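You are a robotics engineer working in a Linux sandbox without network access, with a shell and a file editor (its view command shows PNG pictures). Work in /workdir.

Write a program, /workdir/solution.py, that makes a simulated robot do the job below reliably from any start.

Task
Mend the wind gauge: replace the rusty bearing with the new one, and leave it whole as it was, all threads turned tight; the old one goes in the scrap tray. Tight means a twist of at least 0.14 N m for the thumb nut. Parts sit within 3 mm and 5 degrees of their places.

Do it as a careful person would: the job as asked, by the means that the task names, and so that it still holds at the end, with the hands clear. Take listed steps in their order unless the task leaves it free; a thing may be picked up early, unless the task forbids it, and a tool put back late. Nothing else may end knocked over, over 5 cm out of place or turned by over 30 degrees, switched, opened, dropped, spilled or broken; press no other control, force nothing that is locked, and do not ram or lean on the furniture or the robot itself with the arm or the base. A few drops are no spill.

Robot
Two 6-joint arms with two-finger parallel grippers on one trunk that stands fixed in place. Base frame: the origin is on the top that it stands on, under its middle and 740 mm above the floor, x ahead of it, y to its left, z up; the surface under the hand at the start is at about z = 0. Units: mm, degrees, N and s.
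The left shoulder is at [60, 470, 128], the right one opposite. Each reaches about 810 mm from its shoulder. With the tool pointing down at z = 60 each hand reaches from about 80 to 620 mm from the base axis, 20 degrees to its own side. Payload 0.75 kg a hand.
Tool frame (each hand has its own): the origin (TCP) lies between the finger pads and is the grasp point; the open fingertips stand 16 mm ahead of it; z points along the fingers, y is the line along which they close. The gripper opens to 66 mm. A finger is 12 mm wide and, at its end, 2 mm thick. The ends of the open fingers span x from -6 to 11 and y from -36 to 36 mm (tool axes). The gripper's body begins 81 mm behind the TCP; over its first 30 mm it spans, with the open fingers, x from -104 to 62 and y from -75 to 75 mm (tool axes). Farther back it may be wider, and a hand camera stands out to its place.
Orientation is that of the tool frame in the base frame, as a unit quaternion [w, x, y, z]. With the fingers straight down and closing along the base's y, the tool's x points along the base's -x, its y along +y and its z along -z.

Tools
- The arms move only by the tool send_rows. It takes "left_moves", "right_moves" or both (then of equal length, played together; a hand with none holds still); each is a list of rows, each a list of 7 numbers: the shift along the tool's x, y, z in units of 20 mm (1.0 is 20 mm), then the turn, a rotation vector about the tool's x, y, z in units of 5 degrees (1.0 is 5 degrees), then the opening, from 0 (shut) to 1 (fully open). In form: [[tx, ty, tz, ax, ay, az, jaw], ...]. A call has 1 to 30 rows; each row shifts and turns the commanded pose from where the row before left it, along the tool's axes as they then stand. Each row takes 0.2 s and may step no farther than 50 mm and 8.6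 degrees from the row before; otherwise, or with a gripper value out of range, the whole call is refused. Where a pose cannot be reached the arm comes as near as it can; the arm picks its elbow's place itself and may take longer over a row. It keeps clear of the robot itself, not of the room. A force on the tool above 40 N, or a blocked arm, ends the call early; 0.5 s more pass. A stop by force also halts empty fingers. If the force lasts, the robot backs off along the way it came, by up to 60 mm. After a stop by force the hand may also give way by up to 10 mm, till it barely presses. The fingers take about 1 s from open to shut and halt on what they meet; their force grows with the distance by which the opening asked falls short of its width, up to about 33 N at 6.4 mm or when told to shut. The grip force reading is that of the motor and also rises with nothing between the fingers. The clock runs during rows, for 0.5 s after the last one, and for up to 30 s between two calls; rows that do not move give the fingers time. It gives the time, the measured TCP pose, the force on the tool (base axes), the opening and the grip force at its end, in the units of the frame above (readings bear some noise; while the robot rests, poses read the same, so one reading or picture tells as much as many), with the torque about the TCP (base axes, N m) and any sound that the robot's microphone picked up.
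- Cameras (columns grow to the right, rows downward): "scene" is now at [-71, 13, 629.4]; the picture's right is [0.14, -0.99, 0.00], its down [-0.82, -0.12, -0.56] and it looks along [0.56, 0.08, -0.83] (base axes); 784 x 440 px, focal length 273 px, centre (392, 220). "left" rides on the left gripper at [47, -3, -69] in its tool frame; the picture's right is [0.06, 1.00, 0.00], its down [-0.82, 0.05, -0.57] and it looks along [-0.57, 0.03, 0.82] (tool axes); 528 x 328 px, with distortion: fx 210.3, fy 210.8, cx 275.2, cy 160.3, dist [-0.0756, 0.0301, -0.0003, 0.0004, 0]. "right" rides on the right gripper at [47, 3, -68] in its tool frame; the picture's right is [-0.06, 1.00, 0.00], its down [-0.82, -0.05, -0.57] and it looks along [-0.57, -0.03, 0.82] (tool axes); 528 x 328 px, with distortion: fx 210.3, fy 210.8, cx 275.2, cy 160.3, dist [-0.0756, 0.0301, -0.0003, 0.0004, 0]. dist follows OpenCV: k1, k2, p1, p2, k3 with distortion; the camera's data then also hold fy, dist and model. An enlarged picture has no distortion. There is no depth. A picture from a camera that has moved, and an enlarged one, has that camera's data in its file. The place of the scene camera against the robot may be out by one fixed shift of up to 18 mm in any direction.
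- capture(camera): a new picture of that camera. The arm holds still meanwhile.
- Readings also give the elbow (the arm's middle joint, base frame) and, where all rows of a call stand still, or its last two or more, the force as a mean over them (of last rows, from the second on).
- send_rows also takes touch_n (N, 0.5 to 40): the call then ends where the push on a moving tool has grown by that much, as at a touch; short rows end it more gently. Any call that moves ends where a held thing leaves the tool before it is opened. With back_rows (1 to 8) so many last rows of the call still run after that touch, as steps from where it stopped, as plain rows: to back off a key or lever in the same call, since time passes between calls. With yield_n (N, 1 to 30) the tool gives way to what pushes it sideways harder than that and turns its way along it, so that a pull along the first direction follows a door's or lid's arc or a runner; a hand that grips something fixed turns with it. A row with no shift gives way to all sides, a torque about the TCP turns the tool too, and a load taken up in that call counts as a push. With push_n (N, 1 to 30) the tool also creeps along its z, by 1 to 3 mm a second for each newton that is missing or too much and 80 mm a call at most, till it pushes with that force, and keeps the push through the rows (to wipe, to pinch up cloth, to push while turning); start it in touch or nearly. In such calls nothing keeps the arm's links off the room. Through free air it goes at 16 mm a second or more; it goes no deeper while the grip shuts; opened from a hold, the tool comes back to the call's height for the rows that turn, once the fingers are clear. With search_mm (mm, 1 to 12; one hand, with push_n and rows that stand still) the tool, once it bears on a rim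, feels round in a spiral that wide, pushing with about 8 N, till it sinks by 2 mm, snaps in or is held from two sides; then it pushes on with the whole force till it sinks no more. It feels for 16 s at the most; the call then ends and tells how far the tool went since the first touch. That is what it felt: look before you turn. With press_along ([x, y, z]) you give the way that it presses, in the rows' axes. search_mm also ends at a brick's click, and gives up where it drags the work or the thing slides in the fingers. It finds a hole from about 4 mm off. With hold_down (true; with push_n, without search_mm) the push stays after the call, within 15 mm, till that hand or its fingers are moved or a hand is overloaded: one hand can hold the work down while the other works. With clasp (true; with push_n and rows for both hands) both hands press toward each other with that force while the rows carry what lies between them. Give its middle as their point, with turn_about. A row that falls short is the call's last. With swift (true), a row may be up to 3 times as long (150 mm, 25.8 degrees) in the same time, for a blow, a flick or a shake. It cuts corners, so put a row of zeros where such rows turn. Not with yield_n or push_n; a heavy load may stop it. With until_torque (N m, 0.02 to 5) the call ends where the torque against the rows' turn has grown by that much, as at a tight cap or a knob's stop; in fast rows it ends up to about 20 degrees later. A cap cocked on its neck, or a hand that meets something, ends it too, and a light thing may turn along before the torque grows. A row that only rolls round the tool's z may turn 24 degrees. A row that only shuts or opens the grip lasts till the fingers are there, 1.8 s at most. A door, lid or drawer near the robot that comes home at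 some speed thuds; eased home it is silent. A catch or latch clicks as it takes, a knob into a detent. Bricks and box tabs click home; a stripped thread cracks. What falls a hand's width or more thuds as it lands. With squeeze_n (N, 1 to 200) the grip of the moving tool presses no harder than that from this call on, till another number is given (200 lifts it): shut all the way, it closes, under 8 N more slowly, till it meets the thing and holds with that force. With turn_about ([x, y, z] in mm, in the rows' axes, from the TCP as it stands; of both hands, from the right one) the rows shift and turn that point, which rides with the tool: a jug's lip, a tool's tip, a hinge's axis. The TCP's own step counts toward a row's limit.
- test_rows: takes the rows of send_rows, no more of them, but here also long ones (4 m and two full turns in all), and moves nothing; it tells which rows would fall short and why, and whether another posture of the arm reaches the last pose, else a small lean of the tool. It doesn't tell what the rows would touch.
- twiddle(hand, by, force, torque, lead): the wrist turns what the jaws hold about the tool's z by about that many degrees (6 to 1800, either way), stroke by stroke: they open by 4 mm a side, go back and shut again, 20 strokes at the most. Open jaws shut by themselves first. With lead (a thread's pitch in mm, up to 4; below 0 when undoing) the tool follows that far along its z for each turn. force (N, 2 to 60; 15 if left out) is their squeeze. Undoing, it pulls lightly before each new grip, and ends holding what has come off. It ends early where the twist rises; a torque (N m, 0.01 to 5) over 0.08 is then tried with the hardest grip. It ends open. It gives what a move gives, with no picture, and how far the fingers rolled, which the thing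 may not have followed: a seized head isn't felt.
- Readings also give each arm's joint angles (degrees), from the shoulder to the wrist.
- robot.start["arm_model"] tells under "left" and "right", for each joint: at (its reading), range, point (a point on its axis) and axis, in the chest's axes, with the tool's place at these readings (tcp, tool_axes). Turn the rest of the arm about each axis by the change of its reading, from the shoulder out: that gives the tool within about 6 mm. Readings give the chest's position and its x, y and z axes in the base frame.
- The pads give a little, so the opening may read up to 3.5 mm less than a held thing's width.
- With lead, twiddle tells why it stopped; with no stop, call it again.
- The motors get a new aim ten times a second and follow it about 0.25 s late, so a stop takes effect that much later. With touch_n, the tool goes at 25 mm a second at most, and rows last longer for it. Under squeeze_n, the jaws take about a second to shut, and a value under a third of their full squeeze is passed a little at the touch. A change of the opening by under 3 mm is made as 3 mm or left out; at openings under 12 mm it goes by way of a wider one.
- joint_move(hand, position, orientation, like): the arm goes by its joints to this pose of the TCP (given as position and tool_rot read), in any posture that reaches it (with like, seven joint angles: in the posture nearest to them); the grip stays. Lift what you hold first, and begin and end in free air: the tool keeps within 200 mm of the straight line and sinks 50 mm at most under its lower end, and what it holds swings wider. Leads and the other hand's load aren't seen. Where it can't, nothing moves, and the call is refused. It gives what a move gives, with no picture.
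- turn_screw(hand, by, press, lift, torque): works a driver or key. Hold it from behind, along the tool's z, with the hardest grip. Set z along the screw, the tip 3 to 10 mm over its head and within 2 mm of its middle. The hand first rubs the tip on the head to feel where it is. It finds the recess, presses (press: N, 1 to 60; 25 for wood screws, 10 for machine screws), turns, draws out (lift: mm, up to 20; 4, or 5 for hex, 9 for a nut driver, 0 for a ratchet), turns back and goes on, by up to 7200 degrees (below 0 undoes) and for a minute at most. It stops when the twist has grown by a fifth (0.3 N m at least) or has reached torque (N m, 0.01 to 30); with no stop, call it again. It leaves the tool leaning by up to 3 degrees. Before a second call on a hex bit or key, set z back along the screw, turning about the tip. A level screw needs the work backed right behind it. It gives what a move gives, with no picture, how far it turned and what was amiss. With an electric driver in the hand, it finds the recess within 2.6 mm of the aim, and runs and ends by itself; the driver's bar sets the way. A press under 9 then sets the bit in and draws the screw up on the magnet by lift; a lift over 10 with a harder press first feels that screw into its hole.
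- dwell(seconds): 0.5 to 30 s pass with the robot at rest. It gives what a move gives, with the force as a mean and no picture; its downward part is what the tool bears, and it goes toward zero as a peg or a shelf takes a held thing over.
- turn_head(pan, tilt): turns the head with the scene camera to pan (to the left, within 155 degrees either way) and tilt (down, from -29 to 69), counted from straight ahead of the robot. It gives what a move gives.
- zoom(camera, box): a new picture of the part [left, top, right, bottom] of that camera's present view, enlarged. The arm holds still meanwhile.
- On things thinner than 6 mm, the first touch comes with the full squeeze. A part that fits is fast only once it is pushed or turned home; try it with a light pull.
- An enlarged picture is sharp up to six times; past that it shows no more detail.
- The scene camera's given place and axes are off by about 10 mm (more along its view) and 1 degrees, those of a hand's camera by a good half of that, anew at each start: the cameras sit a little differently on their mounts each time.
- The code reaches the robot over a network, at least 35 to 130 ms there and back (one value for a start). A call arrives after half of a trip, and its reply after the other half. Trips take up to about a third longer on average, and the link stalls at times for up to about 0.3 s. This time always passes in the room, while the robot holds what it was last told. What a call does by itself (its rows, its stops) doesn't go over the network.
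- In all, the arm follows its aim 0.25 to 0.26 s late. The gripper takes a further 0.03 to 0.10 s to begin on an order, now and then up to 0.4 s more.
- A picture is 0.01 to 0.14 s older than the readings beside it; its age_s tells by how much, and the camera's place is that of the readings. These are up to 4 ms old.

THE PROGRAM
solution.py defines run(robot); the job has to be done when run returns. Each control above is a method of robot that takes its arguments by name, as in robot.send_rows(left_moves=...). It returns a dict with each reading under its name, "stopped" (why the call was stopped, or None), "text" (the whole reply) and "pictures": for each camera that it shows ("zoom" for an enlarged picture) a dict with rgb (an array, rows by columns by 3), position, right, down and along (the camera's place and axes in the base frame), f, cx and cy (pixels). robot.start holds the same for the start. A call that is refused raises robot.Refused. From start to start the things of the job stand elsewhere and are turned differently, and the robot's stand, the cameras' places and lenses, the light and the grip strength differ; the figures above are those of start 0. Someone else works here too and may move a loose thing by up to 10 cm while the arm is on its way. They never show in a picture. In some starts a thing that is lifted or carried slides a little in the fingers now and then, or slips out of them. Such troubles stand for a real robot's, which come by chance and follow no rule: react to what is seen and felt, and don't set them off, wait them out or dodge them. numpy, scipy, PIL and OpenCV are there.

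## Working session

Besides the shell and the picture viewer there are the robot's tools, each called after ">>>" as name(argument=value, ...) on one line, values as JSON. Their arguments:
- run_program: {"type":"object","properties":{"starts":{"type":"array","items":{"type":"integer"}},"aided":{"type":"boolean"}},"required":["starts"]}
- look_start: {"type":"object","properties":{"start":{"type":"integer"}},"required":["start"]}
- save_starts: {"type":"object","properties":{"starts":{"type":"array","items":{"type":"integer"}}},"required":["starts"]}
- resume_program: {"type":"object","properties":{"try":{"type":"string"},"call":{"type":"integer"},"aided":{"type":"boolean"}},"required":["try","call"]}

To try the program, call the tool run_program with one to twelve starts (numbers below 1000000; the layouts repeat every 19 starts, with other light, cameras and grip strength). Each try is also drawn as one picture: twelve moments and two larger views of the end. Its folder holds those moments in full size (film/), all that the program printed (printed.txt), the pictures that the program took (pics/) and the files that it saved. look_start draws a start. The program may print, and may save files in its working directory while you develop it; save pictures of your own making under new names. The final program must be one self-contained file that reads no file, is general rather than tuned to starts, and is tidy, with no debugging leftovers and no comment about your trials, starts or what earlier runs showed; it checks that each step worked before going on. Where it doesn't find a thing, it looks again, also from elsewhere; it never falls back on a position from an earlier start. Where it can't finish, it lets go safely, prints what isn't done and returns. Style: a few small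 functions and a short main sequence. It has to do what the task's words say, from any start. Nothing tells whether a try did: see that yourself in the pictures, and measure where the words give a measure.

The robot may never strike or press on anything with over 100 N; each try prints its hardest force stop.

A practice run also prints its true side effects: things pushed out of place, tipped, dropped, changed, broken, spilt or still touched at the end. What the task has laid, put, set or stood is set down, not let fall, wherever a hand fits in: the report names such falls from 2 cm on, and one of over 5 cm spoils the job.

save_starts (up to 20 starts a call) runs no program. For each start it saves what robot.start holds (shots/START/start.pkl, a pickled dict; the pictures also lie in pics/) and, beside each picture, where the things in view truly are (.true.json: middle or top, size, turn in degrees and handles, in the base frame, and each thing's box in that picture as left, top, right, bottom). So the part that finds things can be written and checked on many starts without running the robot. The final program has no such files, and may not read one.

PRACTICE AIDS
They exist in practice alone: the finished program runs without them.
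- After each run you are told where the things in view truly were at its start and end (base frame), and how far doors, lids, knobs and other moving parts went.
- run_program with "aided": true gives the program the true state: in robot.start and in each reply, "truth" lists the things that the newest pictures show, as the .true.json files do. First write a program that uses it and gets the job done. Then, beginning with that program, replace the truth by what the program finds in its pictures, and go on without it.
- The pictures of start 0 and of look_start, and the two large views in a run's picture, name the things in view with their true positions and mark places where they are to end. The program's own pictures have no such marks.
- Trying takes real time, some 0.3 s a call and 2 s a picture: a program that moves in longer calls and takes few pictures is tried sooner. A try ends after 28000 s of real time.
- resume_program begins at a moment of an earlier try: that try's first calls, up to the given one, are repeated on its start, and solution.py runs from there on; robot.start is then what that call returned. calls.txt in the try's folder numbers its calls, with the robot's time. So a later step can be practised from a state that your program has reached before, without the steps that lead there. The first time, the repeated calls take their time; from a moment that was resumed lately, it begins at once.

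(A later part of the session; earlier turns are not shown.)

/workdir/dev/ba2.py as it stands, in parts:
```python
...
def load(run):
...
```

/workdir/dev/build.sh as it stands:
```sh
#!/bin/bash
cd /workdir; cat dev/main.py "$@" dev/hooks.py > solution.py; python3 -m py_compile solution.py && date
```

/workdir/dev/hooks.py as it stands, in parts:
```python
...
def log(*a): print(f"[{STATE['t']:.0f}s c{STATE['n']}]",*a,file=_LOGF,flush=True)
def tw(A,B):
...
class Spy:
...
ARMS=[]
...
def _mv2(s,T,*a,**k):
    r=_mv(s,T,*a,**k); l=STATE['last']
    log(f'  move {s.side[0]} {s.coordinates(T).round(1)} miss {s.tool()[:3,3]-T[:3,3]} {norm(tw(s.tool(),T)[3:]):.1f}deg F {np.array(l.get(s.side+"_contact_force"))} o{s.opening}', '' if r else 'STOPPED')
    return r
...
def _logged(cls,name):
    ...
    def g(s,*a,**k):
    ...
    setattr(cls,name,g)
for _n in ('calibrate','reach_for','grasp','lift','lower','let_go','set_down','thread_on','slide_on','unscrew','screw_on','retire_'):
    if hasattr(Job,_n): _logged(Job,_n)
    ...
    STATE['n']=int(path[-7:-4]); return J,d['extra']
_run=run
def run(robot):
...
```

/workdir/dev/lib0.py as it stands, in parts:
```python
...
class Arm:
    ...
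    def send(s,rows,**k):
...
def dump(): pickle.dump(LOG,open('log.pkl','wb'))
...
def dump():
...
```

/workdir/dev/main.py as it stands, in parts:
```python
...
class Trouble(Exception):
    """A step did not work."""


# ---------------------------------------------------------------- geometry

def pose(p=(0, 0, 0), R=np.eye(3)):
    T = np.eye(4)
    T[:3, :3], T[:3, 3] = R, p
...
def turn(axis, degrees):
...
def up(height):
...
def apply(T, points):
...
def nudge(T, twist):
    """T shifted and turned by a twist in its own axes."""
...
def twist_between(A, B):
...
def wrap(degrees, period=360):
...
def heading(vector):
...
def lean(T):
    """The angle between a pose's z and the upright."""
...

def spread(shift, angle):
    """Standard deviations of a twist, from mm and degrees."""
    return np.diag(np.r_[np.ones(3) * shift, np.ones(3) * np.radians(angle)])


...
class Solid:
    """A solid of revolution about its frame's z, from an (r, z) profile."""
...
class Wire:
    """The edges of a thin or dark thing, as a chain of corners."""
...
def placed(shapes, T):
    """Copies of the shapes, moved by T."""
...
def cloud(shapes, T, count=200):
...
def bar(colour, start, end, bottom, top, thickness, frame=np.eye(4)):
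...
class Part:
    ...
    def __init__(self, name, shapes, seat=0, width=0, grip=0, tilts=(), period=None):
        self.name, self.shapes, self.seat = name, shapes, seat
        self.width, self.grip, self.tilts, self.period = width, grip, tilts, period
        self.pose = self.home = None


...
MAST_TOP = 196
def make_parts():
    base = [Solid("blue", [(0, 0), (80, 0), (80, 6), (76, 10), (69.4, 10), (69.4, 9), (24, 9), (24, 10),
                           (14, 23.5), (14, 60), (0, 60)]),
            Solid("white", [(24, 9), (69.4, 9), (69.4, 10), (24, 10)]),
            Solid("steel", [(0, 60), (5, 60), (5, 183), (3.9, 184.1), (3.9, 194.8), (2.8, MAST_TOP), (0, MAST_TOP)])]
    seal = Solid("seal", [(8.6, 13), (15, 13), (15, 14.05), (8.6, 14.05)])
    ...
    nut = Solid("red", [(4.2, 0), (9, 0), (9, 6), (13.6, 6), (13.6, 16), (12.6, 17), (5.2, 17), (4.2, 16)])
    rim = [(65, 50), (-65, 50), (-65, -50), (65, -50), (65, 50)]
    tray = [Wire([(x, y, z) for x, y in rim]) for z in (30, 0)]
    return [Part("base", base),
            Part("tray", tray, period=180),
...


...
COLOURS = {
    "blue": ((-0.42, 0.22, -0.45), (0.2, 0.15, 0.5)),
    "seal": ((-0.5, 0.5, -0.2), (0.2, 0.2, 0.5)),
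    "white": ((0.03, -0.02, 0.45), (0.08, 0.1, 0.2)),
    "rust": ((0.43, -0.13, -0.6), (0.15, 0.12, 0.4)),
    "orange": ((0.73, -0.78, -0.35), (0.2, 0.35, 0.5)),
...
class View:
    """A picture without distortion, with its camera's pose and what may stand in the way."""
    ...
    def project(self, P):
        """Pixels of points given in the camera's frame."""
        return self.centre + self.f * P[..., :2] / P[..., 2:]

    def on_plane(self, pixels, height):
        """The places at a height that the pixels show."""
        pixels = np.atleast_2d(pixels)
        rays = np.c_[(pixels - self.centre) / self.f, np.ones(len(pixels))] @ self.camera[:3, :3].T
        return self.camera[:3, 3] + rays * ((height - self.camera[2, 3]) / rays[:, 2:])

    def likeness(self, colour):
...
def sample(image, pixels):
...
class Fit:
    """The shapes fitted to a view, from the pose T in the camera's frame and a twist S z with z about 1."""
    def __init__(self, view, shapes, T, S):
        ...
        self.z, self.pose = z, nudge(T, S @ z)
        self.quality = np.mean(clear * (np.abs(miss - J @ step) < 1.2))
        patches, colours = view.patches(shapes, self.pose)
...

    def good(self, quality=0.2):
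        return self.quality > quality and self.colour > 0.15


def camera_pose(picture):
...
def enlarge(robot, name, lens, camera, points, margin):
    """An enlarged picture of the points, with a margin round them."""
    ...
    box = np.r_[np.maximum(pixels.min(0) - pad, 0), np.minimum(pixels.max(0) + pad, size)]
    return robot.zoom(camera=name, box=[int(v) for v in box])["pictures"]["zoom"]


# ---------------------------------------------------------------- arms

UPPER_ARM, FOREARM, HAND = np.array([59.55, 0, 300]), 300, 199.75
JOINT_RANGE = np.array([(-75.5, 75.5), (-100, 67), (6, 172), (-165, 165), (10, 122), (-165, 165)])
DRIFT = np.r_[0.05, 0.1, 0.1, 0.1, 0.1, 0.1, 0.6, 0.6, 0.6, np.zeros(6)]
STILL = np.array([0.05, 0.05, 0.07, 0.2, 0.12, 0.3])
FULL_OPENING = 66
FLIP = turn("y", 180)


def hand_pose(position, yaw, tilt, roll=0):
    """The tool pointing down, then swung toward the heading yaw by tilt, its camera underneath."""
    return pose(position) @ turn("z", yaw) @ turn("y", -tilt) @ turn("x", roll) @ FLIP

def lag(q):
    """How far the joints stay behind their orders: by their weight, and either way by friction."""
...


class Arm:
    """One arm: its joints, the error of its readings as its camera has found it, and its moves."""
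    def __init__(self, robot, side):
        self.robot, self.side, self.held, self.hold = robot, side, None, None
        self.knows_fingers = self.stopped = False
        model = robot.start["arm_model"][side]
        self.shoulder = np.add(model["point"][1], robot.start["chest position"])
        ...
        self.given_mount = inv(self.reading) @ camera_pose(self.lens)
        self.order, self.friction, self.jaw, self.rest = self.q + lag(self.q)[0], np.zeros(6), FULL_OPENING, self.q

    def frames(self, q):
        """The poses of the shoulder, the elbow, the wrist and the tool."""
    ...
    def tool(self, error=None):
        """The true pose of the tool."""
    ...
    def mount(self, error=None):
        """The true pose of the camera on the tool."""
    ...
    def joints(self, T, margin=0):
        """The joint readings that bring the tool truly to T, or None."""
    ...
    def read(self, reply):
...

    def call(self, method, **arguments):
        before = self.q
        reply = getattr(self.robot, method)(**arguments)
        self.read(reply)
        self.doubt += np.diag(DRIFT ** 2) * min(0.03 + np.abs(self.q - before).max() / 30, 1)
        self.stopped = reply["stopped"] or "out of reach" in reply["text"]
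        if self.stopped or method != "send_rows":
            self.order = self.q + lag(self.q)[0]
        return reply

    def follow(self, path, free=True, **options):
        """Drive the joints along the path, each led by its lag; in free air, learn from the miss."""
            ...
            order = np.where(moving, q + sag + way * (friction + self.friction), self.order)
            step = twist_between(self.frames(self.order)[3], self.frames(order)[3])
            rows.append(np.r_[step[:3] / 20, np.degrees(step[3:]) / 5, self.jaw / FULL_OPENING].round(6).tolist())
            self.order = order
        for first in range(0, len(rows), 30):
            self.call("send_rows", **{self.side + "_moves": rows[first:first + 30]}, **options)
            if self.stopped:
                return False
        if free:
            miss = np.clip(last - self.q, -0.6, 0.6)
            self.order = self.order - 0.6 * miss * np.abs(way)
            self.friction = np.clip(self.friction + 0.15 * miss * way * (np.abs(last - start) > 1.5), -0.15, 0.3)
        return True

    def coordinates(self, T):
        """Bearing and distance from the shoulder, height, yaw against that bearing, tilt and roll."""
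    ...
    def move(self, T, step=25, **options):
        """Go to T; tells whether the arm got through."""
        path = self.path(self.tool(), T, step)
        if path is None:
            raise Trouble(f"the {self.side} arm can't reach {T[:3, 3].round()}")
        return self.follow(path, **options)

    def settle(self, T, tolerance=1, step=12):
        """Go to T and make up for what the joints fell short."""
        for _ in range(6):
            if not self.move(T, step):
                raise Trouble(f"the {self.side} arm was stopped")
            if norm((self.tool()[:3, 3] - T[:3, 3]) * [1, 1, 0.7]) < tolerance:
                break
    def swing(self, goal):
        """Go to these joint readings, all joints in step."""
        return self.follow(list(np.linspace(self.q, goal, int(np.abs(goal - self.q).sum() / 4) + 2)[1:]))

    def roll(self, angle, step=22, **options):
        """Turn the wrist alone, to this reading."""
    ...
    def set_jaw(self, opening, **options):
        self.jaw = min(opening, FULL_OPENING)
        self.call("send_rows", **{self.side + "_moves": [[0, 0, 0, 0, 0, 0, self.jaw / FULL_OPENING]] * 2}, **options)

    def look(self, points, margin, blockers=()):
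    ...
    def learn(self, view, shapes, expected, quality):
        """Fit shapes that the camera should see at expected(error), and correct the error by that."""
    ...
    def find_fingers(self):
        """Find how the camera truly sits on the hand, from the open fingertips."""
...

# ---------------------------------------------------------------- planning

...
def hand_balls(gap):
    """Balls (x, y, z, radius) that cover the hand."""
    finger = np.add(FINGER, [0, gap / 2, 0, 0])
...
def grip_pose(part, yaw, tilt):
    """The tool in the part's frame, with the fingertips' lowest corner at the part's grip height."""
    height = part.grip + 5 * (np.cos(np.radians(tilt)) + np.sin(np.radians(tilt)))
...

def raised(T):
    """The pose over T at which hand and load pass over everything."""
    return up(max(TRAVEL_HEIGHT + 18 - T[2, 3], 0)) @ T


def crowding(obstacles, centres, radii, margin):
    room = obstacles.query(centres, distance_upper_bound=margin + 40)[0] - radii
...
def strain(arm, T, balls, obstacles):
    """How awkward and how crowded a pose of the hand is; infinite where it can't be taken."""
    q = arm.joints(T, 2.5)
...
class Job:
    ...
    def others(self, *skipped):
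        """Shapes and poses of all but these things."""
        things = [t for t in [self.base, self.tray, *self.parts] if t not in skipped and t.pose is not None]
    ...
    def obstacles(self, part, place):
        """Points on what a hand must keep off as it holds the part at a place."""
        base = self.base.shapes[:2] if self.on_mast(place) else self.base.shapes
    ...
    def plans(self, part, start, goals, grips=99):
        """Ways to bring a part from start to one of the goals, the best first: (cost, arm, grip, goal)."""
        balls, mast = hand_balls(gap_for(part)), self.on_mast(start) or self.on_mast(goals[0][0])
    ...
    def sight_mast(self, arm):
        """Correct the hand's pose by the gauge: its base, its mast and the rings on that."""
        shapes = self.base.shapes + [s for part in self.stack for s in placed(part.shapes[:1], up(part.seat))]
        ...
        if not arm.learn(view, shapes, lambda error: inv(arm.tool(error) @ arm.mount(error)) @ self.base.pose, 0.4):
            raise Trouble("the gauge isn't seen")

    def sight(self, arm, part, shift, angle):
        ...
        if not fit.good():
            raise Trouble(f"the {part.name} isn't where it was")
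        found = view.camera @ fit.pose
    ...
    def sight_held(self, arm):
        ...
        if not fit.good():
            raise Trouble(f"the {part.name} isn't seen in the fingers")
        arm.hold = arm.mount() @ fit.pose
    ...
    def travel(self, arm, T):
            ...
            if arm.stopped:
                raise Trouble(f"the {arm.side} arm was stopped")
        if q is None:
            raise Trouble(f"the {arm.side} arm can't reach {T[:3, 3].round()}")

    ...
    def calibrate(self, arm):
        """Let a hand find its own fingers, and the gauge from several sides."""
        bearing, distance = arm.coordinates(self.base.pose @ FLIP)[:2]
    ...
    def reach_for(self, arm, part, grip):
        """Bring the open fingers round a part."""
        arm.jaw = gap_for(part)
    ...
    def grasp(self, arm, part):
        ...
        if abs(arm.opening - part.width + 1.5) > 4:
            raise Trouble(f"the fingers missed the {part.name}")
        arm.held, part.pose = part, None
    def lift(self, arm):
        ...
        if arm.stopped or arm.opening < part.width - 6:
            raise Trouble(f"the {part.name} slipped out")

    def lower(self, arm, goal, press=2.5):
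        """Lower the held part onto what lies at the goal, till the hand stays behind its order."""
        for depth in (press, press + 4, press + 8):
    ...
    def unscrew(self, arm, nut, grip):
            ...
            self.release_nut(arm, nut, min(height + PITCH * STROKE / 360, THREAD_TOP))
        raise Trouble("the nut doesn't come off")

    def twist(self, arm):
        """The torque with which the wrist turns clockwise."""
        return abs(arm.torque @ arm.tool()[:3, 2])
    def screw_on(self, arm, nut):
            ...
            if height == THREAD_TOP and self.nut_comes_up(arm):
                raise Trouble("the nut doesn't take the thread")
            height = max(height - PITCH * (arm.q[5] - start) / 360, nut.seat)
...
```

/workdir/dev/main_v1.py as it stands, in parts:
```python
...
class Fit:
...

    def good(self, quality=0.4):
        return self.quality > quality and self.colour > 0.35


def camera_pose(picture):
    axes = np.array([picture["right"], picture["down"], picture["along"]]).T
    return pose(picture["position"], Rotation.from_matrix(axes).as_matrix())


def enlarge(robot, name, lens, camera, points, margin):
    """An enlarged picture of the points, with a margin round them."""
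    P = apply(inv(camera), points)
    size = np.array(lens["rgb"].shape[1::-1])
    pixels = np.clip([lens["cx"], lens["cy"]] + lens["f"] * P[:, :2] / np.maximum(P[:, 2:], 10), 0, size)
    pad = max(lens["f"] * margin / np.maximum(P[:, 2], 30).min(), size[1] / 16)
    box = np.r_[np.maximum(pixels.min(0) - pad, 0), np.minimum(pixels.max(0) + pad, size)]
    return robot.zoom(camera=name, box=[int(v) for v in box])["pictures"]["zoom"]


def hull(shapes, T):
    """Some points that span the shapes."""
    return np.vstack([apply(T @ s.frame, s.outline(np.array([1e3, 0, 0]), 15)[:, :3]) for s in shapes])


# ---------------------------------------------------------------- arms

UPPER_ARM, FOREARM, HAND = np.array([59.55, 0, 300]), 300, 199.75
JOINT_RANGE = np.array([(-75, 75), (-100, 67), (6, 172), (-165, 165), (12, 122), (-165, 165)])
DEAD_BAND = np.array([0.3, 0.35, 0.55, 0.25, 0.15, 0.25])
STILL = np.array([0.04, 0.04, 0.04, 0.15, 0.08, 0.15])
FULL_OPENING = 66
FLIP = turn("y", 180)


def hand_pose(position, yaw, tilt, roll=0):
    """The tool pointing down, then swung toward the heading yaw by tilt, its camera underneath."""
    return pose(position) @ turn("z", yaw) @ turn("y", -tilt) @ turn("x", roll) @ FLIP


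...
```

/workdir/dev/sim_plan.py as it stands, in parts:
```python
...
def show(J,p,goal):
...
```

```bash
cd /workdir && cp dev/main.py dev/main_v2.py && python3 - <<'E'
s=open('dev/main.py').read()
head=s[:s.index("# ---------------------------------------------------------------- planning")]
def rep(a,b):
    global head
    assert head.count(a)==1,(head.count(a),a); head=head.replace(a,b)
rep('''    """A step did not work."""
''','''    """A step did not work."""


def need(condition, trouble):
    if not condition:
        raise Trouble(trouble)
''')
rep('''def spread(shift, angle):
    """Standard deviations of a twist, from mm and degrees."""
    return np.diag(np.r_[np.ones(3) * shift, np.ones(3) * np.radians(angle)])
''','''def upright(T):
    return pose(T[:3, 3]) @ turn("z", heading(T[:2, 0]))


def apart(A, B, lever):
    """How far two poses differ, their turn counted at a lever."""
    return norm(twist_between(A, B) * np.repeat([1, lever], 3))
''')
rep('''    rim = [(65, 50), (-65, 50), (-65, -50), (65, -50), (65, 50)]
    tray = [Wire([(x, y, z) for x, y in rim]) for z in (30, 0)]
''','''    tray = [bar("red", -62, 62, -47, 47, 4, up(2) @ turn("x", 90))]
    tray += [bar("red", -half, half, 0, 30, 3, turn("z", angle) @ pose((0, out, 0)))
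             for angle, half, out in ((0, 65, 48.5), (90, 50, 63.5), (180, 65, 48.5), (270, 50, 63.5))]
''')
rep('''        return self.centre + self.f * P[..., :2] / P[..., 2:]

    def on_plane(self, pixels, height):
        """The places at a height that the pixels show."""
        pixels = np.atleast_2d(pixels)
        rays = np.c_[(pixels - self.centre) / self.f, np.ones(len(pixels))] @ self.camera[:3, :3].T
        return self.camera[:3, 3] + rays * ((height - self.camera[2, 3]) / rays[:, 2:])
''','''        return self.centre + self.f * P[..., :2] / np.maximum(P[..., 2:], 1)

    def at(self, image, places):
        """The values of an image of this view at a grid of places in the base frame."""
        return sample(image, self.project(apply(inv(self.camera), places)))[..., 0]
''')
rep("(np.abs(miss - J @ step) < 1.2))","(np.abs(miss - J @ step) < np.maximum(1.2, 0.3 * view.f / P[:, 2])))")
rep('''    def good(self, quality=0.2):
        return self.quality > quality and self.colour > 0.15

''','''    def good(self, quality=0.4):
        return self.quality > quality and self.colour > 0.2


def grid(xs, ys):
    return np.stack(np.meshgrid(xs, ys, [0.0]), -1)[:, :, 0]


def likely_poses(view, shapes, ways, places):
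    """Where on a grid of places the shapes, lying in one of these ways, stand out by their colours."""
    middle, scores = places.mean((0, 1)), []
    maps = {shape.colour: view.likeness(shape.colour) for shape in shapes if shape.colour in COLOURS}
    for way in ways:
        P, colours = view.patches(shapes, inv(view.camera) @ pose(middle) @ way)
        spots = list(zip(apply(view.camera, P) - middle, colours))[::len(P) // 60 + 1]
        score = sum((view.at(maps[colour], places + spot) / len(spots) for spot, colour in spots), 0 * places[..., 0])
        scores.append(score - 0.7 * cv2.GaussianBlur(score, (0, 0), 5))
    best, which = np.max(scores, 0), np.argmax(scores, 0)
    peaks = zip(*np.nonzero((best == cv2.dilate(best, np.ones((7, 7)))) & (best > 0.04)))
    return [pose(places[peak]) @ ways[which[peak]] for peak in sorted(peaks, key=lambda peak: -best[peak])]


def find_leaflet(view):
    """Points on the standing leaflet, from the line where its white face meets the table."""
    places = grid(np.arange(100, 720, 3), np.arange(-520, 780, 3))
    white = cv2.morphologyEx(np.uint8(view.at(view.likeness("white"), places) > 0.3), cv2.MORPH_OPEN, np.ones((2, 2)))
    patches = cv2.findContours(white, cv2.RETR_EXTERNAL, cv2.CHAIN_APPROX_SIMPLE)[0]
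    columns, rows = cv2.approxPolyDP(cv2.convexHull(max(patches, key=cv2.contourArea)), 3, True)[:, 0].T
    corners = places[rows, columns]
    a, b = max(zip(corners, np.roll(corners, -1, 0)),
               key=lambda ends: np.cross(np.subtract(*ends), view.camera[:3, 3] - ends[0])[2] / norm(ends[0] + ends[1]))
    need(norm(b - a) > 200, "the leaflet isn't seen")
    along = (a - b) / norm(a - b)
    start = b if abs(b[1]) < abs(a[1]) else a - 420 * along
    u, v = grid(np.arange(0, 421, 15), np.arange(0, 193, 8)).reshape(-1, 3).T[:2]
    return apply(pose(start) @ turn("z", heading(along)), np.c_[u, -v, 265 - 2.76 * np.abs(v - 96)])

''')
rep('''["pictures"]["zoom"]

''','''["pictures"]["zoom"]


class Head:
    """The scene camera, turned to the bench, and the correction of its pose."""

    def __init__(self, robot):
        robot.turn_head(pan=4, tilt=59)
        self.robot, self.lens = robot, robot.capture(camera="scene")["pictures"]["scene"]
        self.camera = camera_pose(self.lens)

    def look(self, points, margin, blockers=()):
        return View(enlarge(self.robot, "scene", self.lens, self.camera, points, margin), self.camera, blockers)

''')
rep('''FULL_OPENING = 66
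''','''TUCKED = np.array([0, -28, 87, 0, 113, 0])
FULL_OPENING = 66
''')
rep('''        self.robot, self.side, self.held, self.hold = robot, side, None, None
        self.knows_fingers = self.stopped = False
''','''        self.robot, self.side, self.barred, self.stopped = robot, side, [], False
        self.held = self.hold = self.grip = None
''')
rep('''self.jaw, self.rest = self.q + lag(self.q)[0], np.zeros(6), FULL_OPENING, self.q''','''self.jaw = self.q + lag(self.q)[0], np.zeros(6), FULL_OPENING''')
rep('''        reply = getattr(self.robot, method)(**arguments)
        self.read(reply)
''','''        try:
            reply = getattr(self.robot, method)(**arguments)
        except self.robot.Refused as refusal:
            raise Trouble(f"a move was refused: {refusal}") from refusal
        self.read(reply)
''')
rep('''    def call(self, method, **arguments):
        before = self.q
''','''    def send(self, rows, **options):
        before = self.q
''')
rep("reply = getattr(self.robot, method)(**arguments)",'''reply = self.robot.send_rows(**{self.side + "_moves": rows}, **options)''')
rep('''        if self.stopped or method != "send_rows":
            self.order = self.q + lag(self.q)[0]
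        return reply
''','''        if self.stopped:
            self.order = self.q + lag(self.q)[0]

    def row(self, start, end):
        step = twist_between(self.frames(start)[3], self.frames(end)[3])
        return np.r_[step[:3] / 20, np.degrees(step[3:]) / 5, self.jaw / FULL_OPENING].round(6).tolist()
''')
rep('''        except self.robot.Refused as refusal:
''','''        except self.robot.Refused as refusal:
            self.order = self.sent
''')
rep('''            self.order = self.q + lag(self.q)[0]

    def row(''','''            self.order = self.q + lag(self.q)[0]
        self.sent = self.order

    def row(''')
rep('''        self.order, self.friction, self.jaw = self.q + lag(self.q)[0], np.zeros(6), FULL_OPENING
''','''        self.order = self.sent = self.q + lag(self.q)[0]
        self.friction, self.jaw = np.zeros(6), FULL_OPENING
''')
rep('''            step = twist_between(self.frames(self.order)[3], self.frames(order)[3])
            rows.append(np.r_[step[:3] / 20, np.degrees(step[3:]) / 5, self.jaw / FULL_OPENING].round(6).tolist())
''','''            rows.append(self.row(self.order, order))
''')
rep('''            self.call("send_rows", **{self.side + "_moves": rows[first:first + 30]}, **options)
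''','''            self.send(rows[first:first + 30], **options)
''')
rep('''        self.call("send_rows", **{self.side + "_moves": [[0, 0, 0, 0, 0, 0, self.jaw / FULL_OPENING]] * 2}, **options)
''','''        self.send([self.row(self.q, self.q)] * 2, **options)

    def allows(self, T):
        """Ask the robot whether it would go down to T, and bar that pose if not."""
        high, low = self.joints(raised(T)), self.joints(up(-6) @ T)
        if high is not None and low is not None:
            path = np.vstack([np.linspace(self.order, high, 12), np.linspace(high, low, 5)[1:]])
            rows = [self.row(a, b) for a, b in zip(path, path[1:])]
            if "fall short" not in self.robot.test_rows(**{self.side + "_moves": rows})["text"]:
                return True
        self.barred.append(T)
        return False
''')
rep('''        if path is None:
            raise Trouble(f"the {self.side} arm can't reach {T[:3, 3].round()}")
''','''        need(path is not None, f"the {self.side} arm can't reach {T[:3, 3].round()}")
''')
rep('''            if not self.move(T, step):
                raise Trouble(f"the {self.side} arm was stopped")
''','''            need(self.move(T, step), f"the {self.side} arm was stopped")
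''')
rep('''        return self.follow(list(np.linspace(self.q, goal, int(np.abs(goal - self.q).sum() / 4) + 2)[1:]))
''','''        path = np.linspace(self.q, goal, int(np.abs(goal - self.q) @ [0.8, 1, 0.8, 1, 0.8, 0.8] / 5) + 2)
        need(self.follow(list(path[1:])), f"the {self.side} arm was stopped")

    def tuck(self, waist):
        """Draw the hand in and up, and turn the arm to this reading."""
        self.swing(np.r_[self.q[0], TUCKED[1:]])
        self.swing(np.r_[waist, TUCKED[1:]])
''')
rep('''def lag(q):''','''def raised(T):
    """The pose over T at which hand and load pass over the mast."""
    return up(max(MAST_TOP + 34 - T[2, 3], 0)) @ T


def lag(q):''')
open('dev/head.tmp','w').write(head)
E
cat > dev/tail.tmp <<'E'
# ---------------------------------------------------------------- planning

BODY = [(47, 0, -72, 17), (38, 0, -97, 22), (-82, 0, -120, 27), (-45, 0, -130, 24),
        (0, 0, -100, 24), (0, 0, -135, 36), (0, 0, -170, 36), (0, 0, -205, 36)]
FINGER = [(2, 3, 8, 5), (1, 6, -4, 9), (0, 8, -20, 13), (0, 10, -42, 17), (0, 10, -68, 20), (0, 20, -98, 22)]
TABLE = grid(np.arange(-30, 620, 6), np.arange(-540, 560, 6))


def gap_for(part):
    return min(part.width + 24, FULL_OPENING)


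def hand_balls(gap):
    """Balls (x, y, z, radius) that cover the hand."""
    finger = np.add(FINGER, [0, gap / 2, 0, 0])
    return np.vstack([BODY, finger, finger * [1, -1, 1, 1]])


def grip_pose(part, yaw, tilt):
    """The tool in the part's frame, with the fingertips' lowest corner at the part's grip height."""
    height = part.grip + 5 * (np.cos(np.radians(tilt)) + np.sin(np.radians(tilt)))
    return hand_pose((0, 0, height), yaw, tilt) @ pose((-min(tilt / 8, 2.5), 0, -11))


def alike(part, place):
    """The poses that count as this place, each at no extra cost."""
    return [(place @ turn("z", angle), 0) for angle in range(0, 360, part.period or 10)]


def strain(arm, T, balls, obstacles):
    """How awkward and how crowded a pose of the hand is; infinite where it can't be taken."""
    q = arm.joints(T, 2.5)
    if q is None or arm.joints(raised(T), 2.5) is None:
        return np.inf
    if any(norm((T - barred)[:3, 3]) < 25 and apart(T, barred, 120) < 25 for barred in arm.barred):
        return np.inf
    centres = apply(T, balls[:, :3])
    room = obstacles.query(centres, distance_upper_bound=65)[0] - balls[:, 3]
    if room.min() < 0 or (centres[:, 2] - balls[:, 3])[:len(BODY)].min() < 8:
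        return np.inf
    reach = norm(T[:2, 3] - arm.shoulder[:2])
    awkward = np.array([(reach - 370) / 220, q[3] / 90, q[5] / 110, max(30 - q[4], 0) / 15])
    return awkward @ awkward + 3 * (np.maximum(1 - room / 25, 0) ** 2).sum()


def pillar(x, y, radius, height):
    return cloud([Solid(None, [(0, 0), (radius, 0), (radius, height), (0, height)])], pose((x, y, 0)), 900)


def cheapest(options):
    return sorted((option for option in options if option[0] < np.inf), key=lambda option: option[0])


class Bench:
    """Where the things are, and the ways to move them."""

    def __init__(self, arms):
        self.arms, self.things = arms, make_parts()
        self.base, self.tray, *self.parts = self.things
        self.new, self.old, self.nut = self.parts[0], self.parts[1], self.parts[-1]
        self.leaflet, self.fixtures = np.zeros((0, 3)), [pillar(0, 0, 50, 600)]
        for arm in arms:
            self.fixtures += [pillar(*arm.shoulder[:2], 112, 40), pillar(*arm.shoulder[:2], 62, 150)]

    def on_mast(self, place):
        return place is not None and norm((place - self.base.pose)[:2, 3]) < 8

    def stack(self):
        return [part for part in self.parts if self.on_mast(part.pose)]

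    def seat(self, part):
        return self.base.pose @ up(part.seat) @ turn("z", part.heading)

    def others(self, *skipped):
        """Shapes and poses of all but these things."""
        return [(t.shapes, t.pose) for t in self.things if t not in skipped and t.pose is not None]

    def obstacles(self, part, place):
        """Points on what a hand must keep off as it holds the part at a place."""
        base = self.base.shapes[:2] if self.on_mast(place) else self.base.shapes
        things = self.others(part, self.base) + [(base, self.base.pose)]
        return np.vstack([self.leaflet, *self.fixtures] + [cloud(shapes, T, 400) for shapes, T in things])

    def free_spots(self, part):
        """Places on the table with room for the part, each at several headings, and their cost."""
        obstacles = self.obstacles(part, np.eye(4))
        if part is not self.new and not self.on_mast(self.new.pose):
            obstacles = np.vstack([obstacles, pillar(*self.new.pose[:2, 3], 50, 1)])
        obstacles, outline, spots = cKDTree(obstacles[:, :2]), cloud(part.shapes, np.eye(4), 30), []
        for place in grid(np.arange(140, 500, 30), np.arange(-360, 390, 30)).reshape(-1, 3):
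            for angle in range(0, 360, 20):
                spot = pose(place) @ turn("z", angle)
                if angle == 0 or part.period:
                    room = obstacles.query(apply(spot, outline)[:, :2])[0].min()
                if room > 20:
                    spots.append((spot, 4 * max(1 - room / 60, 0) ** 2))
        need(spots, f"there is no room for the {part.name}")
        return spots

    def legs(self, part, start, goals, grips=99):
        """Ways to bring a part from start to one of the goals, the best first: (cost, arm, grip, goal)."""
        balls, mast = hand_balls(gap_for(part)), self.on_mast(start) or self.on_mast(goals[0][0])
        here = cKDTree(np.vstack([self.obstacles(part, start), cloud(part.shapes, start)]))
        there = cKDTree(self.obstacles(part, goals[0][0]))
        picks = cheapest((strain(arm, start @ grip, balls, here) + 0.4 * rank, arm, grip)
                         for rank, tilt in enumerate(part.tilts if mast else part.tilts + (20, 10, 0))
                         for grip in (grip_pose(part, yaw, tilt) for yaw in range(0, 360, 10)) for arm in self.arms)
        if not part.period:
            picks = cheapest({(pick[1], round(lean(pick[2]))): pick for pick in picks[::-1]}.values())
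        return cheapest((cost + extra + strain(arm, goal @ grip, balls, there), arm, grip, goal)
                        for cost, arm, grip in picks[:grips] for goal, extra in goals)

    def next_leg(self, part, goal):
        """The arm, the grip and the place for a part's next move: to its goal, on the way there, or aside."""
        if goal is None:
            legs = self.legs(part, part.pose, self.free_spots(part), 2)
        else:
            legs = self.legs(part, part.pose, alike(part, goal))
            if not legs:
                stops = {tuple(leg[3][:2, 3]): leg for leg in self.legs(part, part.pose, self.free_spots(part), 4)[::-1]}
                legs = next(([leg] for leg in cheapest(stops.values()) if self.legs(part, leg[3], alike(part, goal))), [])
        need(legs, f"there is no way to move the {part.name}")
        return legs[0][1:]

    def handiest(self, arm, goals):
        """The goal that suits how the part sits in the fingers; off the mast it may land askew."""
        balls, obstacles = hand_balls(gap_for(arm.held)), cKDTree(self.obstacles(arm.held, goals[0][0]))
        skew = twist_between(inv(arm.grip), arm.hold) * [0, 0, 0, 1, 1, 0]
        for share in (0,) if self.on_mast(goals[0][0]) else (0, 0.5, 1):
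            landings = ((nudge(goal, share * skew), extra) for goal, extra in goals)
            for _, goal in cheapest((extra + strain(arm, goal @ inv(arm.hold), balls, obstacles), goal)
                                    for goal, extra in landings)[:8]:
                if arm.allows(goal @ inv(arm.hold)):
                    return goal
        raise Trouble(f"the {arm.held.name} sits askew in the fingers")


# ---------------------------------------------------------------- working

PITCH, THREAD_TOP, STROKE, TIGHT = 1.25, 192, 300, 0.24


class Job(Bench):
    """The robot at the bench."""

    def __init__(self, robot):
        super().__init__([Arm(robot, side) for side in ("left", "right")])
        self.head = Head(robot)

    # ------------------------------------------------------------ looking

    def mast_shapes(self, parts):
        return self.base.shapes + [shape for part in parts for shape in placed(part.shapes[:1], up(part.seat))]

    def find_gauge(self):
        """Find the gauge with the head, and level the head's pose on it."""
        shapes, S = self.mast_shapes(self.parts[1:]), np.diag([10, 10, 15, 0.02, 0.02, 0])
        for guess in likely_poses(self.head.look(TABLE.reshape(-1, 3), 0), shapes, [np.eye(4)], TABLE)[:4]:
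            view = self.head.look(cloud(shapes, guess), 45)
            fit = Fit(view, shapes, inv(view.camera) @ guess, S)
            if fit.good():
                found = view.camera @ fit.pose
                self.base.pose = up(-found[2, 3]) @ upright(found)
                self.head.camera = self.base.pose @ inv(fit.pose)
                for part in self.parts[1:]:
                    part.pose = self.seat(part)
                return True
        return False

    def sight_mast(self, arm, margin=12):
        """Correct the hand's pose by the gauge: its base, its mast and the rings on that."""
        shapes, hidden_by = self.mast_shapes(self.stack()), [(part.shapes[1:], part.pose) for part in self.stack()]
        if arm.held:
            hidden_by.append((arm.held.shapes, arm.tool() @ arm.hold))
        view = arm.look(cloud(shapes, self.base.pose), margin, hidden_by)
        return arm.learn(view, shapes, lambda error: inv(arm.tool(error) @ arm.mount(error)) @ self.base.pose, 0.5)

    def sight(self, eye, thing, shift, angle):
        """Find a thing within about shift and angle of where it is thought to be; tells whether it is there."""
        hidden_by = self.others(thing)
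        if eye in self.arms and eye.held:
            hidden_by.append((eye.held.shapes, eye.tool() @ eye.hold))
        view, axes = eye.look(cloud(thing.shapes, thing.pose), 8 + 2 * shift, hidden_by), thing.pose[:3, :3].T
        S = np.zeros((6, 4))
        S[:3, :3], S[3:, 3] = axes * [shift, shift, min(shift, 2)], axes[:, 2] * np.radians(angle)
        fit = Fit(view, thing.shapes, inv(view.camera) @ thing.pose, S)
        if fit.good():
            thing.pose = view.camera @ fit.pose
        return fit.good()

    def sight_held(self, arm):
        """Find how the part sits in the fingers, where it may have slid."""
        part, axes, fits = arm.held, arm.hold[:3, :3].T, []
        view = arm.look(cloud(part.shapes[:1], arm.tool() @ arm.hold), 24 if part.period else 12)
        for scale in (1, 3, 5):
            S = np.zeros((6, 6))
            S[:3, :3] = axes * [1.5 * scale, 0.5, 1.5 * scale]
            S[3:, 3:] = np.radians(np.c_[4 * scale * axes[:, 1], scale * np.cross(axes[:, 1], [0, 0, 1]),
                                         [0, 0, 3 * scale if part.period else 0]])
            fits.append(Fit(view, part.shapes, inv(arm.mount()) @ arm.hold, S))
            if fits[-1].good(0.7):
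                break
        fit = max(fits, key=lambda fit: fit.quality * fit.good())
        if fit.good():
            arm.hold = arm.mount() @ fit.pose
        return fit.good()

    def locate(self, thing):
        """Look for a thing on the mast and all over the table: with the head, else with each hand from several sides."""
        ways = [turn("z", angle) for angle in range(0, thing.period or 1, 10)]
        for eye, T in [(self.head, None)] + [(arm, T) for arm in self.arms for T in self.lookouts(arm)[:3]]:
            if T is not None:
                self.travel(eye, T)
            thing.pose, view = None, eye.look(TABLE.reshape(-1, 3), 0)
            guesses = likely_poses(view, thing.shapes, ways, TABLE)[:4]
            if thing.seat and all(part.seat < thing.seat for part in self.stack()) or thing.heading is None:
                axis = self.base.pose[None, None, :3, 3]
                guesses = likely_poses(view, thing.shapes, [up(thing.seat) @ way for way in ways], axis) + guesses
            for thing.pose in guesses:
                if self.sight(eye, thing, 1.5 if self.on_mast(thing.pose) else 6, 8):
                    return
        thing.pose = None
        raise Trouble(f"the {thing.name} is nowhere to be seen")

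    def lookouts(self, arm):
        """Poses from which a hand sees the gauge from several sides."""
        bearing, poses = arm.coordinates(self.base.pose @ FLIP)[0], []
        for swing, back, height, tilt in ((0, 110, 325, 10), (-50, 60, 280, 0), (50, 60, 280, 10), (0, 90, 250, 30)):
            spot = self.base.pose[:3, 3] - back * turn("z", bearing + swing)[:3, 0] + [0, 0, height]
            inward = (arm.shoulder + [240, 0, 0] - spot) * [1, 1, 0]
            tries = (hand_pose(spot + k * inward, bearing + swing, tilt) for k in np.arange(0, 1, 0.04))
            poses += [T for T in tries if arm.joints(T, 5) is not None][:1]
        return poses

    def calibrate(self, arm):
        """Let a hand find its own fingers, and the gauge from several sides."""
        knows_fingers, sightings = False, 0
        for T in self.lookouts(arm) * 2:
            self.travel(arm, T)
            knows_fingers = knows_fingers or arm.find_fingers()
            sightings += self.sight_mast(arm, 15 if sightings else 50)
            if knows_fingers and sightings >= 4:
                return
        raise Trouble(f"the {arm.side} hand can't make out the gauge")

    def recentre(self, arm):
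        """Shift what the head has found by as much as a hand found it off."""
        shift = pose(arm.error[6:9] * [-1, -1, 0])
        arm.error[6:8] = 0
        self.head.camera, self.leaflet = shift @ self.head.camera, apply(shift, self.leaflet)
        for thing in [self.base, *self.stack()]:
            thing.pose = shift @ thing.pose

    def survey(self):
        """Find the things, and how the hands truly stand to the gauge."""
        for arm in self.arms:
            self.retire(arm)
        need(any(self.find_gauge() for _ in range(3)), "the gauge isn't seen")
        self.leaflet = find_leaflet(self.head.look(TABLE.reshape(-1, 3), 150))
        far, near = sorted(self.arms, key=lambda arm: -norm(arm.shoulder - self.base.pose[:3, 3]))
        for thing in self.stack():
            if thing.period:
                self.locate(thing)
        self.calibrate(far)
        self.recentre(far)
        self.retire(far)
        self.locate(self.tray)
        self.calibrate(near)
        for part in self.stack():
            if part.period:
                self.sight(near, part, 0.7, 3)
                part.heading = heading((inv(self.base.pose) @ part.pose)[:2, 0])
        self.locate(self.new)

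    # ------------------------------------------------------------ moving

    def retire(self, arm):
        if np.abs(arm.q - TUCKED).max() > 5:
            if arm.tool()[2, 3] < MAST_TOP + 30:
                arm.move(raised(arm.tool()))
            arm.tuck(0)

    def make_room(self, arm):
        for other in self.arms:
            if other is not arm:
                self.retire(other)

    def travel(self, arm, T):
        """Go up, across and down to T, with the other arm out of the way and clear of the leaflet."""
        self.make_room(arm)
        need(arm.joints(T) is not None, f"the {arm.side} arm can't reach {T[:3, 3].round()}")
        over = apart(pose((0, 0, T[2, 3] - arm.tool()[2, 3])) @ arm.tool(), T, 60) < 25
        for waypoint in [T] if over else [raised(arm.tool()), raised(T), T]:
            q, path = arm.joints(waypoint), arm.path(arm.tool(), waypoint, 25)
            if q is None or np.abs(q - arm.q).max() < 1:
                continue
            across = norm((waypoint - arm.tool())[:2, 3]) > 40
            if path is None or across and min(norm(self.leaflet - arm.frames(p)[3][:3, 3], axis=1).min() for p in path) < 110:
                arm.tuck(q[0])
                arm.swing(q)
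            else:
                need(arm.move(waypoint), f"the {arm.side} arm was stopped")

    def plan(self, part, goal):
        for _ in range(15):
            arm, grip, place = self.next_leg(part, goal)
            self.make_room(arm)
            if arm.allows(part.pose @ grip) and arm.allows(place @ grip):
                return arm, grip, place
        raise Trouble(f"the {part.name} is out of reach")

    # ------------------------------------------------------------ taking

    def reach_for(self, arm, part):
        """Bring the open fingers round a part."""
        arm.jaw, gone = gap_for(part), f"the {part.name} isn't where it was"
        self.travel(arm, up(25 if part.pose[2, 3] > 150 else 50) @ part.pose @ arm.grip)
        if self.on_mast(part.pose):
            need(self.sight_mast(arm) and self.sight(arm, part, 0.7, 4), gone)
        else:
            need(self.sight(arm, part, 6, 6), gone)
            arm.settle(up(22) @ upright(part.pose) @ arm.grip, 2)
            need(self.sight(arm, part, 2, 3), gone)
        arm.settle(upright(part.pose) @ arm.grip)

    def grasp(self, arm, part):
        arm.hold = inv(arm.tool()) @ part.pose
        arm.hold[1, 3] = 0
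        arm.set_jaw(0)
        need(abs(arm.opening - part.width + 1.5) < 4, f"the fingers missed the {part.name}")
        arm.held, part.pose = part, None

    def comes_up(self, arm):
        """Pull lightly; tells whether the held part comes along."""
        before = arm.tool()
        arm.move(up(8) @ before, 4, free=False)
        return arm.tool()[2, 3] - before[2, 3] > 3

    def lift(self, arm):
        need(arm.move(raised(arm.tool()), 12, free=False) and arm.opening > 12, f"the {arm.held.name} slipped out")

    def take(self, arm, part, grip):
        arm.grip = grip
        self.reach_for(arm, part)
        if part is self.nut and self.on_mast(part.pose):
            self.unscrew(arm)
        else:
            self.grasp(arm, part)
        self.lift(arm)
        need(self.sight_held(arm), f"the {part.name} isn't seen in the fingers")

    # ------------------------------------------------------------ putting

    def hover(self, arm, goals, height):
        """Bring the held part over the handiest of the goals, anew where it slides; gives that goal."""
        for _ in range(4):
            hold, goal = arm.hold, self.handiest(arm, goals)
            self.travel(arm, up(height) @ goal @ inv(hold))
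            need(self.sight_held(arm) or not self.on_mast(goal), f"the {arm.held.name} isn't seen in the fingers")
            if apart(hold, arm.hold, 40) < 3:
                return goal
        raise Trouble(f"the {arm.held.name} keeps sliding")

    def lower(self, arm, goal):
        """Lower the held part onto what lies at the goal, till the hand stays behind its order."""
        for depth in (2.5, 6.5, 10.5):
            T = up(-depth) @ goal @ inv(arm.hold)
            if not arm.move(T, 8, free=False) or arm.tool()[2, 3] - T[2, 3] > 1.8:
                break
        need((arm.tool() @ arm.hold - goal)[2, 3] < 12, f"the {arm.held.name} doesn't go down")

    def let_go(self, arm, place):
        part, arm.held = arm.held, None
        part.pose = upright(place)
        arm.set_jaw(gap_for(part))
        arm.move(up(25 if place[2, 3] > 150 else 40) @ arm.tool(), 12)

    def set_down(self, arm, goals):
        part, goal = arm.held, self.hover(arm, goals, 30)
        arm.settle(up(10) @ goal @ inv(arm.hold), 2.5)
        self.lower(arm, goal)
        self.let_go(arm, goal)
        need(self.sight(arm, part, 3, 4), f"the {part.name} isn't where it was put")

    def set_in_tray(self, arm):
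        self.hover(arm, alike(self.old, self.goal(self.old)), 70)
        need(self.sight(arm, self.tray, 8, 5), "the tray isn't where it was")
        self.set_down(arm, alike(self.old, self.goal(self.old)))

    def aim_at_mast(self, arm, goals):
        """Bring the held part's bore just over the mast's tip; gives the goal below."""
        goal = self.hover(arm, goals, MAST_TOP + 12 - arm.held.seat)
        over = up(MAST_TOP + 10 - arm.held.seat) @ goal
        for _ in range(2):
            need(self.sight_mast(arm), "the gauge isn't seen")
            arm.settle(over @ inv(arm.hold), 1)
        need(self.sight_held(arm), f"the {arm.held.name} isn't seen in the fingers")
        arm.settle(up(-6) @ over @ inv(arm.hold), 0.8)
        return goal

    def thread_on(self, arm, goals):
        """Pass the held part's bore over the mast's tip, anew where it catches; gives the goal below."""
        for _ in range(3):
            goal = self.aim_at_mast(arm, goals)
            T = up(MAST_TOP - 13 - arm.held.seat) @ goal @ inv(arm.hold)
            if arm.move(T, 3, free=False) and arm.tool()[2, 3] - T[2, 3] < 5:
                return goal
            self.lift(arm)
        raise Trouble(f"the {arm.held.name} doesn't go on the mast")

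    def slide_on(self, arm, goals):
        part, goal = arm.held, self.thread_on(arm, goals)
        arm.move(up(4) @ goal @ inv(arm.hold), 8, free=False)
        need(arm.opening > 12, f"the {part.name} slipped out")
        self.lower(arm, goal)
        self.let_go(arm, goal)
        need(self.sight_mast(arm) and self.sight(arm, part, 1, 4), f"the {part.name} isn't on its seat")

    def put(self, arm, place):
        if self.on_mast(place) and arm.held is self.nut:
            self.screw_on(arm)
        elif self.on_mast(place):
            self.slide_on(arm, alike(arm.held, place))
        elif self.in_tray(place):
            self.set_in_tray(arm)
        else:
            self.set_down(arm, alike(arm.held, place))

    # ------------------------------------------------------------ the nut

    def regrip_nut(self, arm, wrist):
        """With the fingers open, wind the wrist to this reading and take hold of the nut on its axis."""
        arm.roll(wrist)
        self.nut.pose = pose(self.nut.pose[:3, 3]) @ turn("z", heading(arm.tool()[:2, 0]) - heading(arm.grip[:2, 0]))
        arm.settle(self.nut.pose @ arm.grip)
        self.grasp(arm, self.nut)

    def release_nut(self, arm, height):
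        arm.held, self.nut.pose = None, self.base.pose @ up(np.clip(height, self.nut.seat, THREAD_TOP))
        arm.set_jaw(self.nut.width + 10)

    def unscrew(self, arm):
        for _ in range(14):
            height = self.nut.pose[2, 3]
            self.regrip_nut(arm, STROKE / 2)
            arm.move(up(2) @ arm.tool(), free=False)
            arm.roll(-STROKE / 2)
            if self.comes_up(arm):
                return
            self.release_nut(arm, height + PITCH * STROKE / 360)
        raise Trouble("the nut doesn't come off")

    def twist(self, arm):
        """The torque with which the wrist turns clockwise."""
        return -arm.torque @ arm.tool()[:3, 2]

    def start_nut(self, arm):
        """Set the nut on the mast's tip with the wrist wound back, and turn till the thread holds it."""
        yaw = arm.coordinates(self.base.pose @ FLIP)[0] + STROKE / 2 - heading(-inv(arm.hold)[:2, 0])
        goal = self.aim_at_mast(arm, [(pose(self.seat(self.nut)[:3, 3]) @ turn("z", yaw - less), less) for less in (0, 20)])
        need(lean(arm.hold @ FLIP) < 4, "the nut sits askew in the fingers")
        self.lower(arm, up(THREAD_TOP - self.nut.seat) @ goal)
        arm.roll(STROKE / 2, 10)
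        need(not self.comes_up(arm), "the nut doesn't take the thread")
        self.release_nut(arm, THREAD_TOP - PITCH * STROKE / 360)

    def run_nut_down(self, arm):
        for _ in range(14):
            height = self.nut.pose[2, 3]
            self.regrip_nut(arm, -STROKE / 2)
            arm.move(up(-1.5) @ arm.tool(), free=False)
            runs = arm.roll(STROKE / 2, 10, until_torque=0.1)
            self.release_nut(arm, height - PITCH * (arm.q[5] + STROKE / 2) / 360)
            if not runs:
                return
        raise Trouble("the nut doesn't come to a stop")

    def tighten_nut(self, arm):
        arm.roll(-60)
        idle = np.mean([arm.roll(angle) and self.twist(arm) for angle in (-55, -50, -45)])
        self.regrip_nut(arm, -40)
        for angle in range(-36, 60, 4):
            arm.roll(angle)
            if self.twist(arm) - idle > TIGHT:
                break
        self.let_go(arm, self.seat(self.nut))

    def screw_on(self, arm):
        self.start_nut(arm)
        self.run_nut_down(arm)
        self.tighten_nut(arm)
        need(self.sight_mast(arm) and self.sight(arm, self.nut, 1.5, 0), "the nut isn't on its seat")

    # ------------------------------------------------------------ steps of the job

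    def goal(self, part):
        return self.tray.pose @ up(4) if part is self.old else self.seat(part)

    def in_tray(self, place):
        return np.all(np.abs((inv(self.tray.pose) @ place)[:2, 3]) < (50, 35))

    def is_home(self, part):
        if part.pose is None:
            return False
        if part is self.old:
            return self.in_tray(part.pose)
        off = inv(self.seat(part)) @ part.pose
        return norm(off[:3, 3]) < 2.5 and (not part.period or abs(wrap(heading(off[:2, 0]), part.period)) < 3)

    def free_hand(self, arm, part):
        """Put down what the fingers still hold, or open them, and go clear."""
        if arm.held:
            arm.set_jaw(0)
            if arm.opening > 12 and self.comes_up(arm):
                self.lift(arm)
                self.sight_held(arm)
                self.set_down(arm, self.free_spots(arm.held))
            arm.held = None
        if arm.jaw < gap_for(part):
            arm.set_jaw(gap_for(part))
        self.retire(arm)

    def recover(self, part):
        for arm in sorted(self.arms, key=lambda arm: arm.tool()[2, 3]):
            self.free_hand(arm, part)
        self.locate(part)
        self.locate(self.tray)

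    def move_part(self, part, home):
        """Bring a part home, or else aside onto the table; where a step fails, take stock and start over."""
        troubled = False
        for _ in range(9):
            try:
                if troubled:
                    self.recover(part)
                    troubled = False
                if self.is_home(part) if home else not self.on_mast(part.pose):
                    return
                arm, grip, place = self.plan(part, self.goal(part) if home else None)
                self.take(arm, part, grip)
                self.put(arm, place)
            except Trouble as trouble:
                print(f"Starting over: {trouble}.")
                troubled = True
        raise Trouble(f"the {part.name} can't be moved to its place")


def run(robot):
    job = Job(robot)
    upper_parts = job.parts[2:]
    steps = [(part, False) for part in upper_parts[::-1]] + [(part, True) for part in [job.old, job.new, *upper_parts]]
    try:
        job.survey()
        for part, home in steps:
            job.move_part(part, home)
    except Trouble as trouble:
        print(f"Not done: {trouble}.")
    for arm in job.arms:
        job.retire(arm)
E
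cat dev/head.tmp dev/tail.tmp > dev/main.py && python3 - <<'E'
s=open('/workdir/dev/main.py').read()
s=s.replace("        self.pose = self.home = None\n","        self.pose, self.heading = None, 0\n")
s=s.replace('''            if thing.seat and all(part.seat < thing.seat for part in self.stack()) or thing.heading is None:
''','''            if thing.seat and all(part.seat != thing.seat for part in self.stack()):
''')
open('/workdir/dev/main.py','w').write(s)
E
rm dev/head.tmp dev/tail.tmp; python3 -m py_compile dev/main.py && wc -l dev/main.py
```

```text
1247 dev/main.py
```

```bash
cd /workdir && python3 - <<'E'
h=open('dev/hooks.py').read()
a=h.index("for _n in ('calibrate'"); b=h.index("_run=run")
h=h[:a]+'''for _n in ('calibrate','reach_for','grasp','lift','lower','let_go','set_down','set_in_tray','thread_on','aim_at_mast','slide_on','unscrew','start_nut','run_nut_down','tighten_nut','locate','recover','free_hand','hover'):
    if hasattr(Job,_n): _logged(Job,_n)
NAMES={'vane':'wind vane','spacer':'long spacer','bush':'brass bush','rotor':'cup rotor','hood':'rain hood','nut':'thumb nut','tray':'scrap tray'}
def tru(name):
    for t in STATE.get('truth',[]):
        if t['name']==NAMES.get(name,name) and 'centre' in t: return t['centre'],t['yaw'],t['tilt']
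def print(*a):
    import builtins; log('PRINT',*a); builtins.print(f"[{STATE['t']:.0f}s]",*a)
def save_state(J):
    d=dict(i=STATE.get('i',0),things={t.name:(t.pose,t.heading) for t in J.things},leaflet=J.leaflet,head={k:v for k,v in J.head.__dict__.items() if k!='robot'},
        arms=[{k:(v.name if k=='held' and v else v) for k,v in a.__dict__.items() if k!='robot'} for a in J.arms])
    pickle.dump(d,open(f'state{STATE["n"]:03d}.pkl','wb'))
RESUME=globals().get('RESUME')
if RESUME:
    def _init(J,robot):
        d=pickle.load(open(RESUME,'rb')); arms=[]
        for ad in d['arms']:
            a=Arm.__new__(Arm); a.__dict__.update(ad); a.robot=robot; arms.append(a); ARMS.append(a)
        Bench.__init__(J,arms); J.leaflet=d['leaflet']; J.head=Head.__new__(Head); J.head.__dict__.update(d['head']); J.head.robot=robot
        for t in J.things: t.pose,t.heading=d['things'][t.name]
        STATE['n']=int(RESUME[-7:-4]); STATE['first']=d['i']
    Job.__init__=_init; Job.survey=lambda J:None
_mp=Job.move_part
def _mp2(J,part,home):
    STATE['i']=STATE.get('i',-1)+1
    if STATE['i']<STATE.get('first',0): return
    save_state(J); log('====',part.name,'home' if home else 'aside'); _mp(J,part,home)
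    log('done',part.name,part.pose[:3,3],round(heading(part.pose[:2,0]),1),'truth',tru(part.name))
Job.move_part=_mp2
_pl=Job.plan
def _pl2(J,part,goal):
    t=time.process_time(); a,g,p=_pl(J,part,goal); log('plan',a.side,f'tilt {180-lean(g):.0f}',part.pose[:3,3],'->',p[:3,3],f'barred {len(a.barred)} cpu {time.process_time()-t:.1f}'); return a,g,p
Job.plan=_pl2
_sh=Job.sight_held
def _sh2(J,arm):
    r=_sh(J,arm); log('hold',r,tw(inv(arm.grip),arm.hold),'o',arm.opening,'truth',tru(arm.held.name)); return r
Job.sight_held=_sh2
'''+h[b:]
h=h.replace("    log(f'  move {s.side[0]}","    log(f'  move {s.side[0]}")
open('dev/hooks.py','w').write(h)
E
cat > dev/p1.py <<'E'

def run(robot):
    J=Job(robot); g={t['name']:t for t in robot.start['truth'] if 'centre' in t}
    for a in J.arms: J.retire(a)
    ok=J.find_gauge(); G=np.array(g['thumb nut']['centre'][:2]); off=J.base.pose[:2,3]-G
    out=[f'gauge {ok} off {off.round(1)}']
    try:
        J.leaflet=find_leaflet(J.head.look(TABLE.reshape(-1,3),150)); c=(J.leaflet[J.leaflet[:,2]>260]).mean(0)[:2]-off
        l=[t for t in STATE['truth']+robot.start['truth'] if t['name']=='leaflet' and 'centre' in t]
        out.append(f"leaf {(c-l[0]['centre'][:2]).round() if l else c.round()}")
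    except Trouble as e: out.append(str(e))
    J.lookouts=lambda a:[]
    for t in (J.parts[2],J.parts[5],J.tray,J.new):
        try:
            n=len(FITS); J.locate(t); tr=tru(t.name)
            out.append(f"{t.name} {(t.pose[:2,3]-off-(tr[0][:2] if t in(J.tray,J.new) else G)).round()} {heading(t.pose[:2,0]):.0f} n{len(FITS)-n} q{FITS[-1]['q']:.2f} c{FITS[-1]['c']:.2f}")
        except Trouble as e: out.append(str(e))
    print('; '.join(out))
E
dev/build.sh dev/p1.py
```

```text
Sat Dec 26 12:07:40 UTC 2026
```

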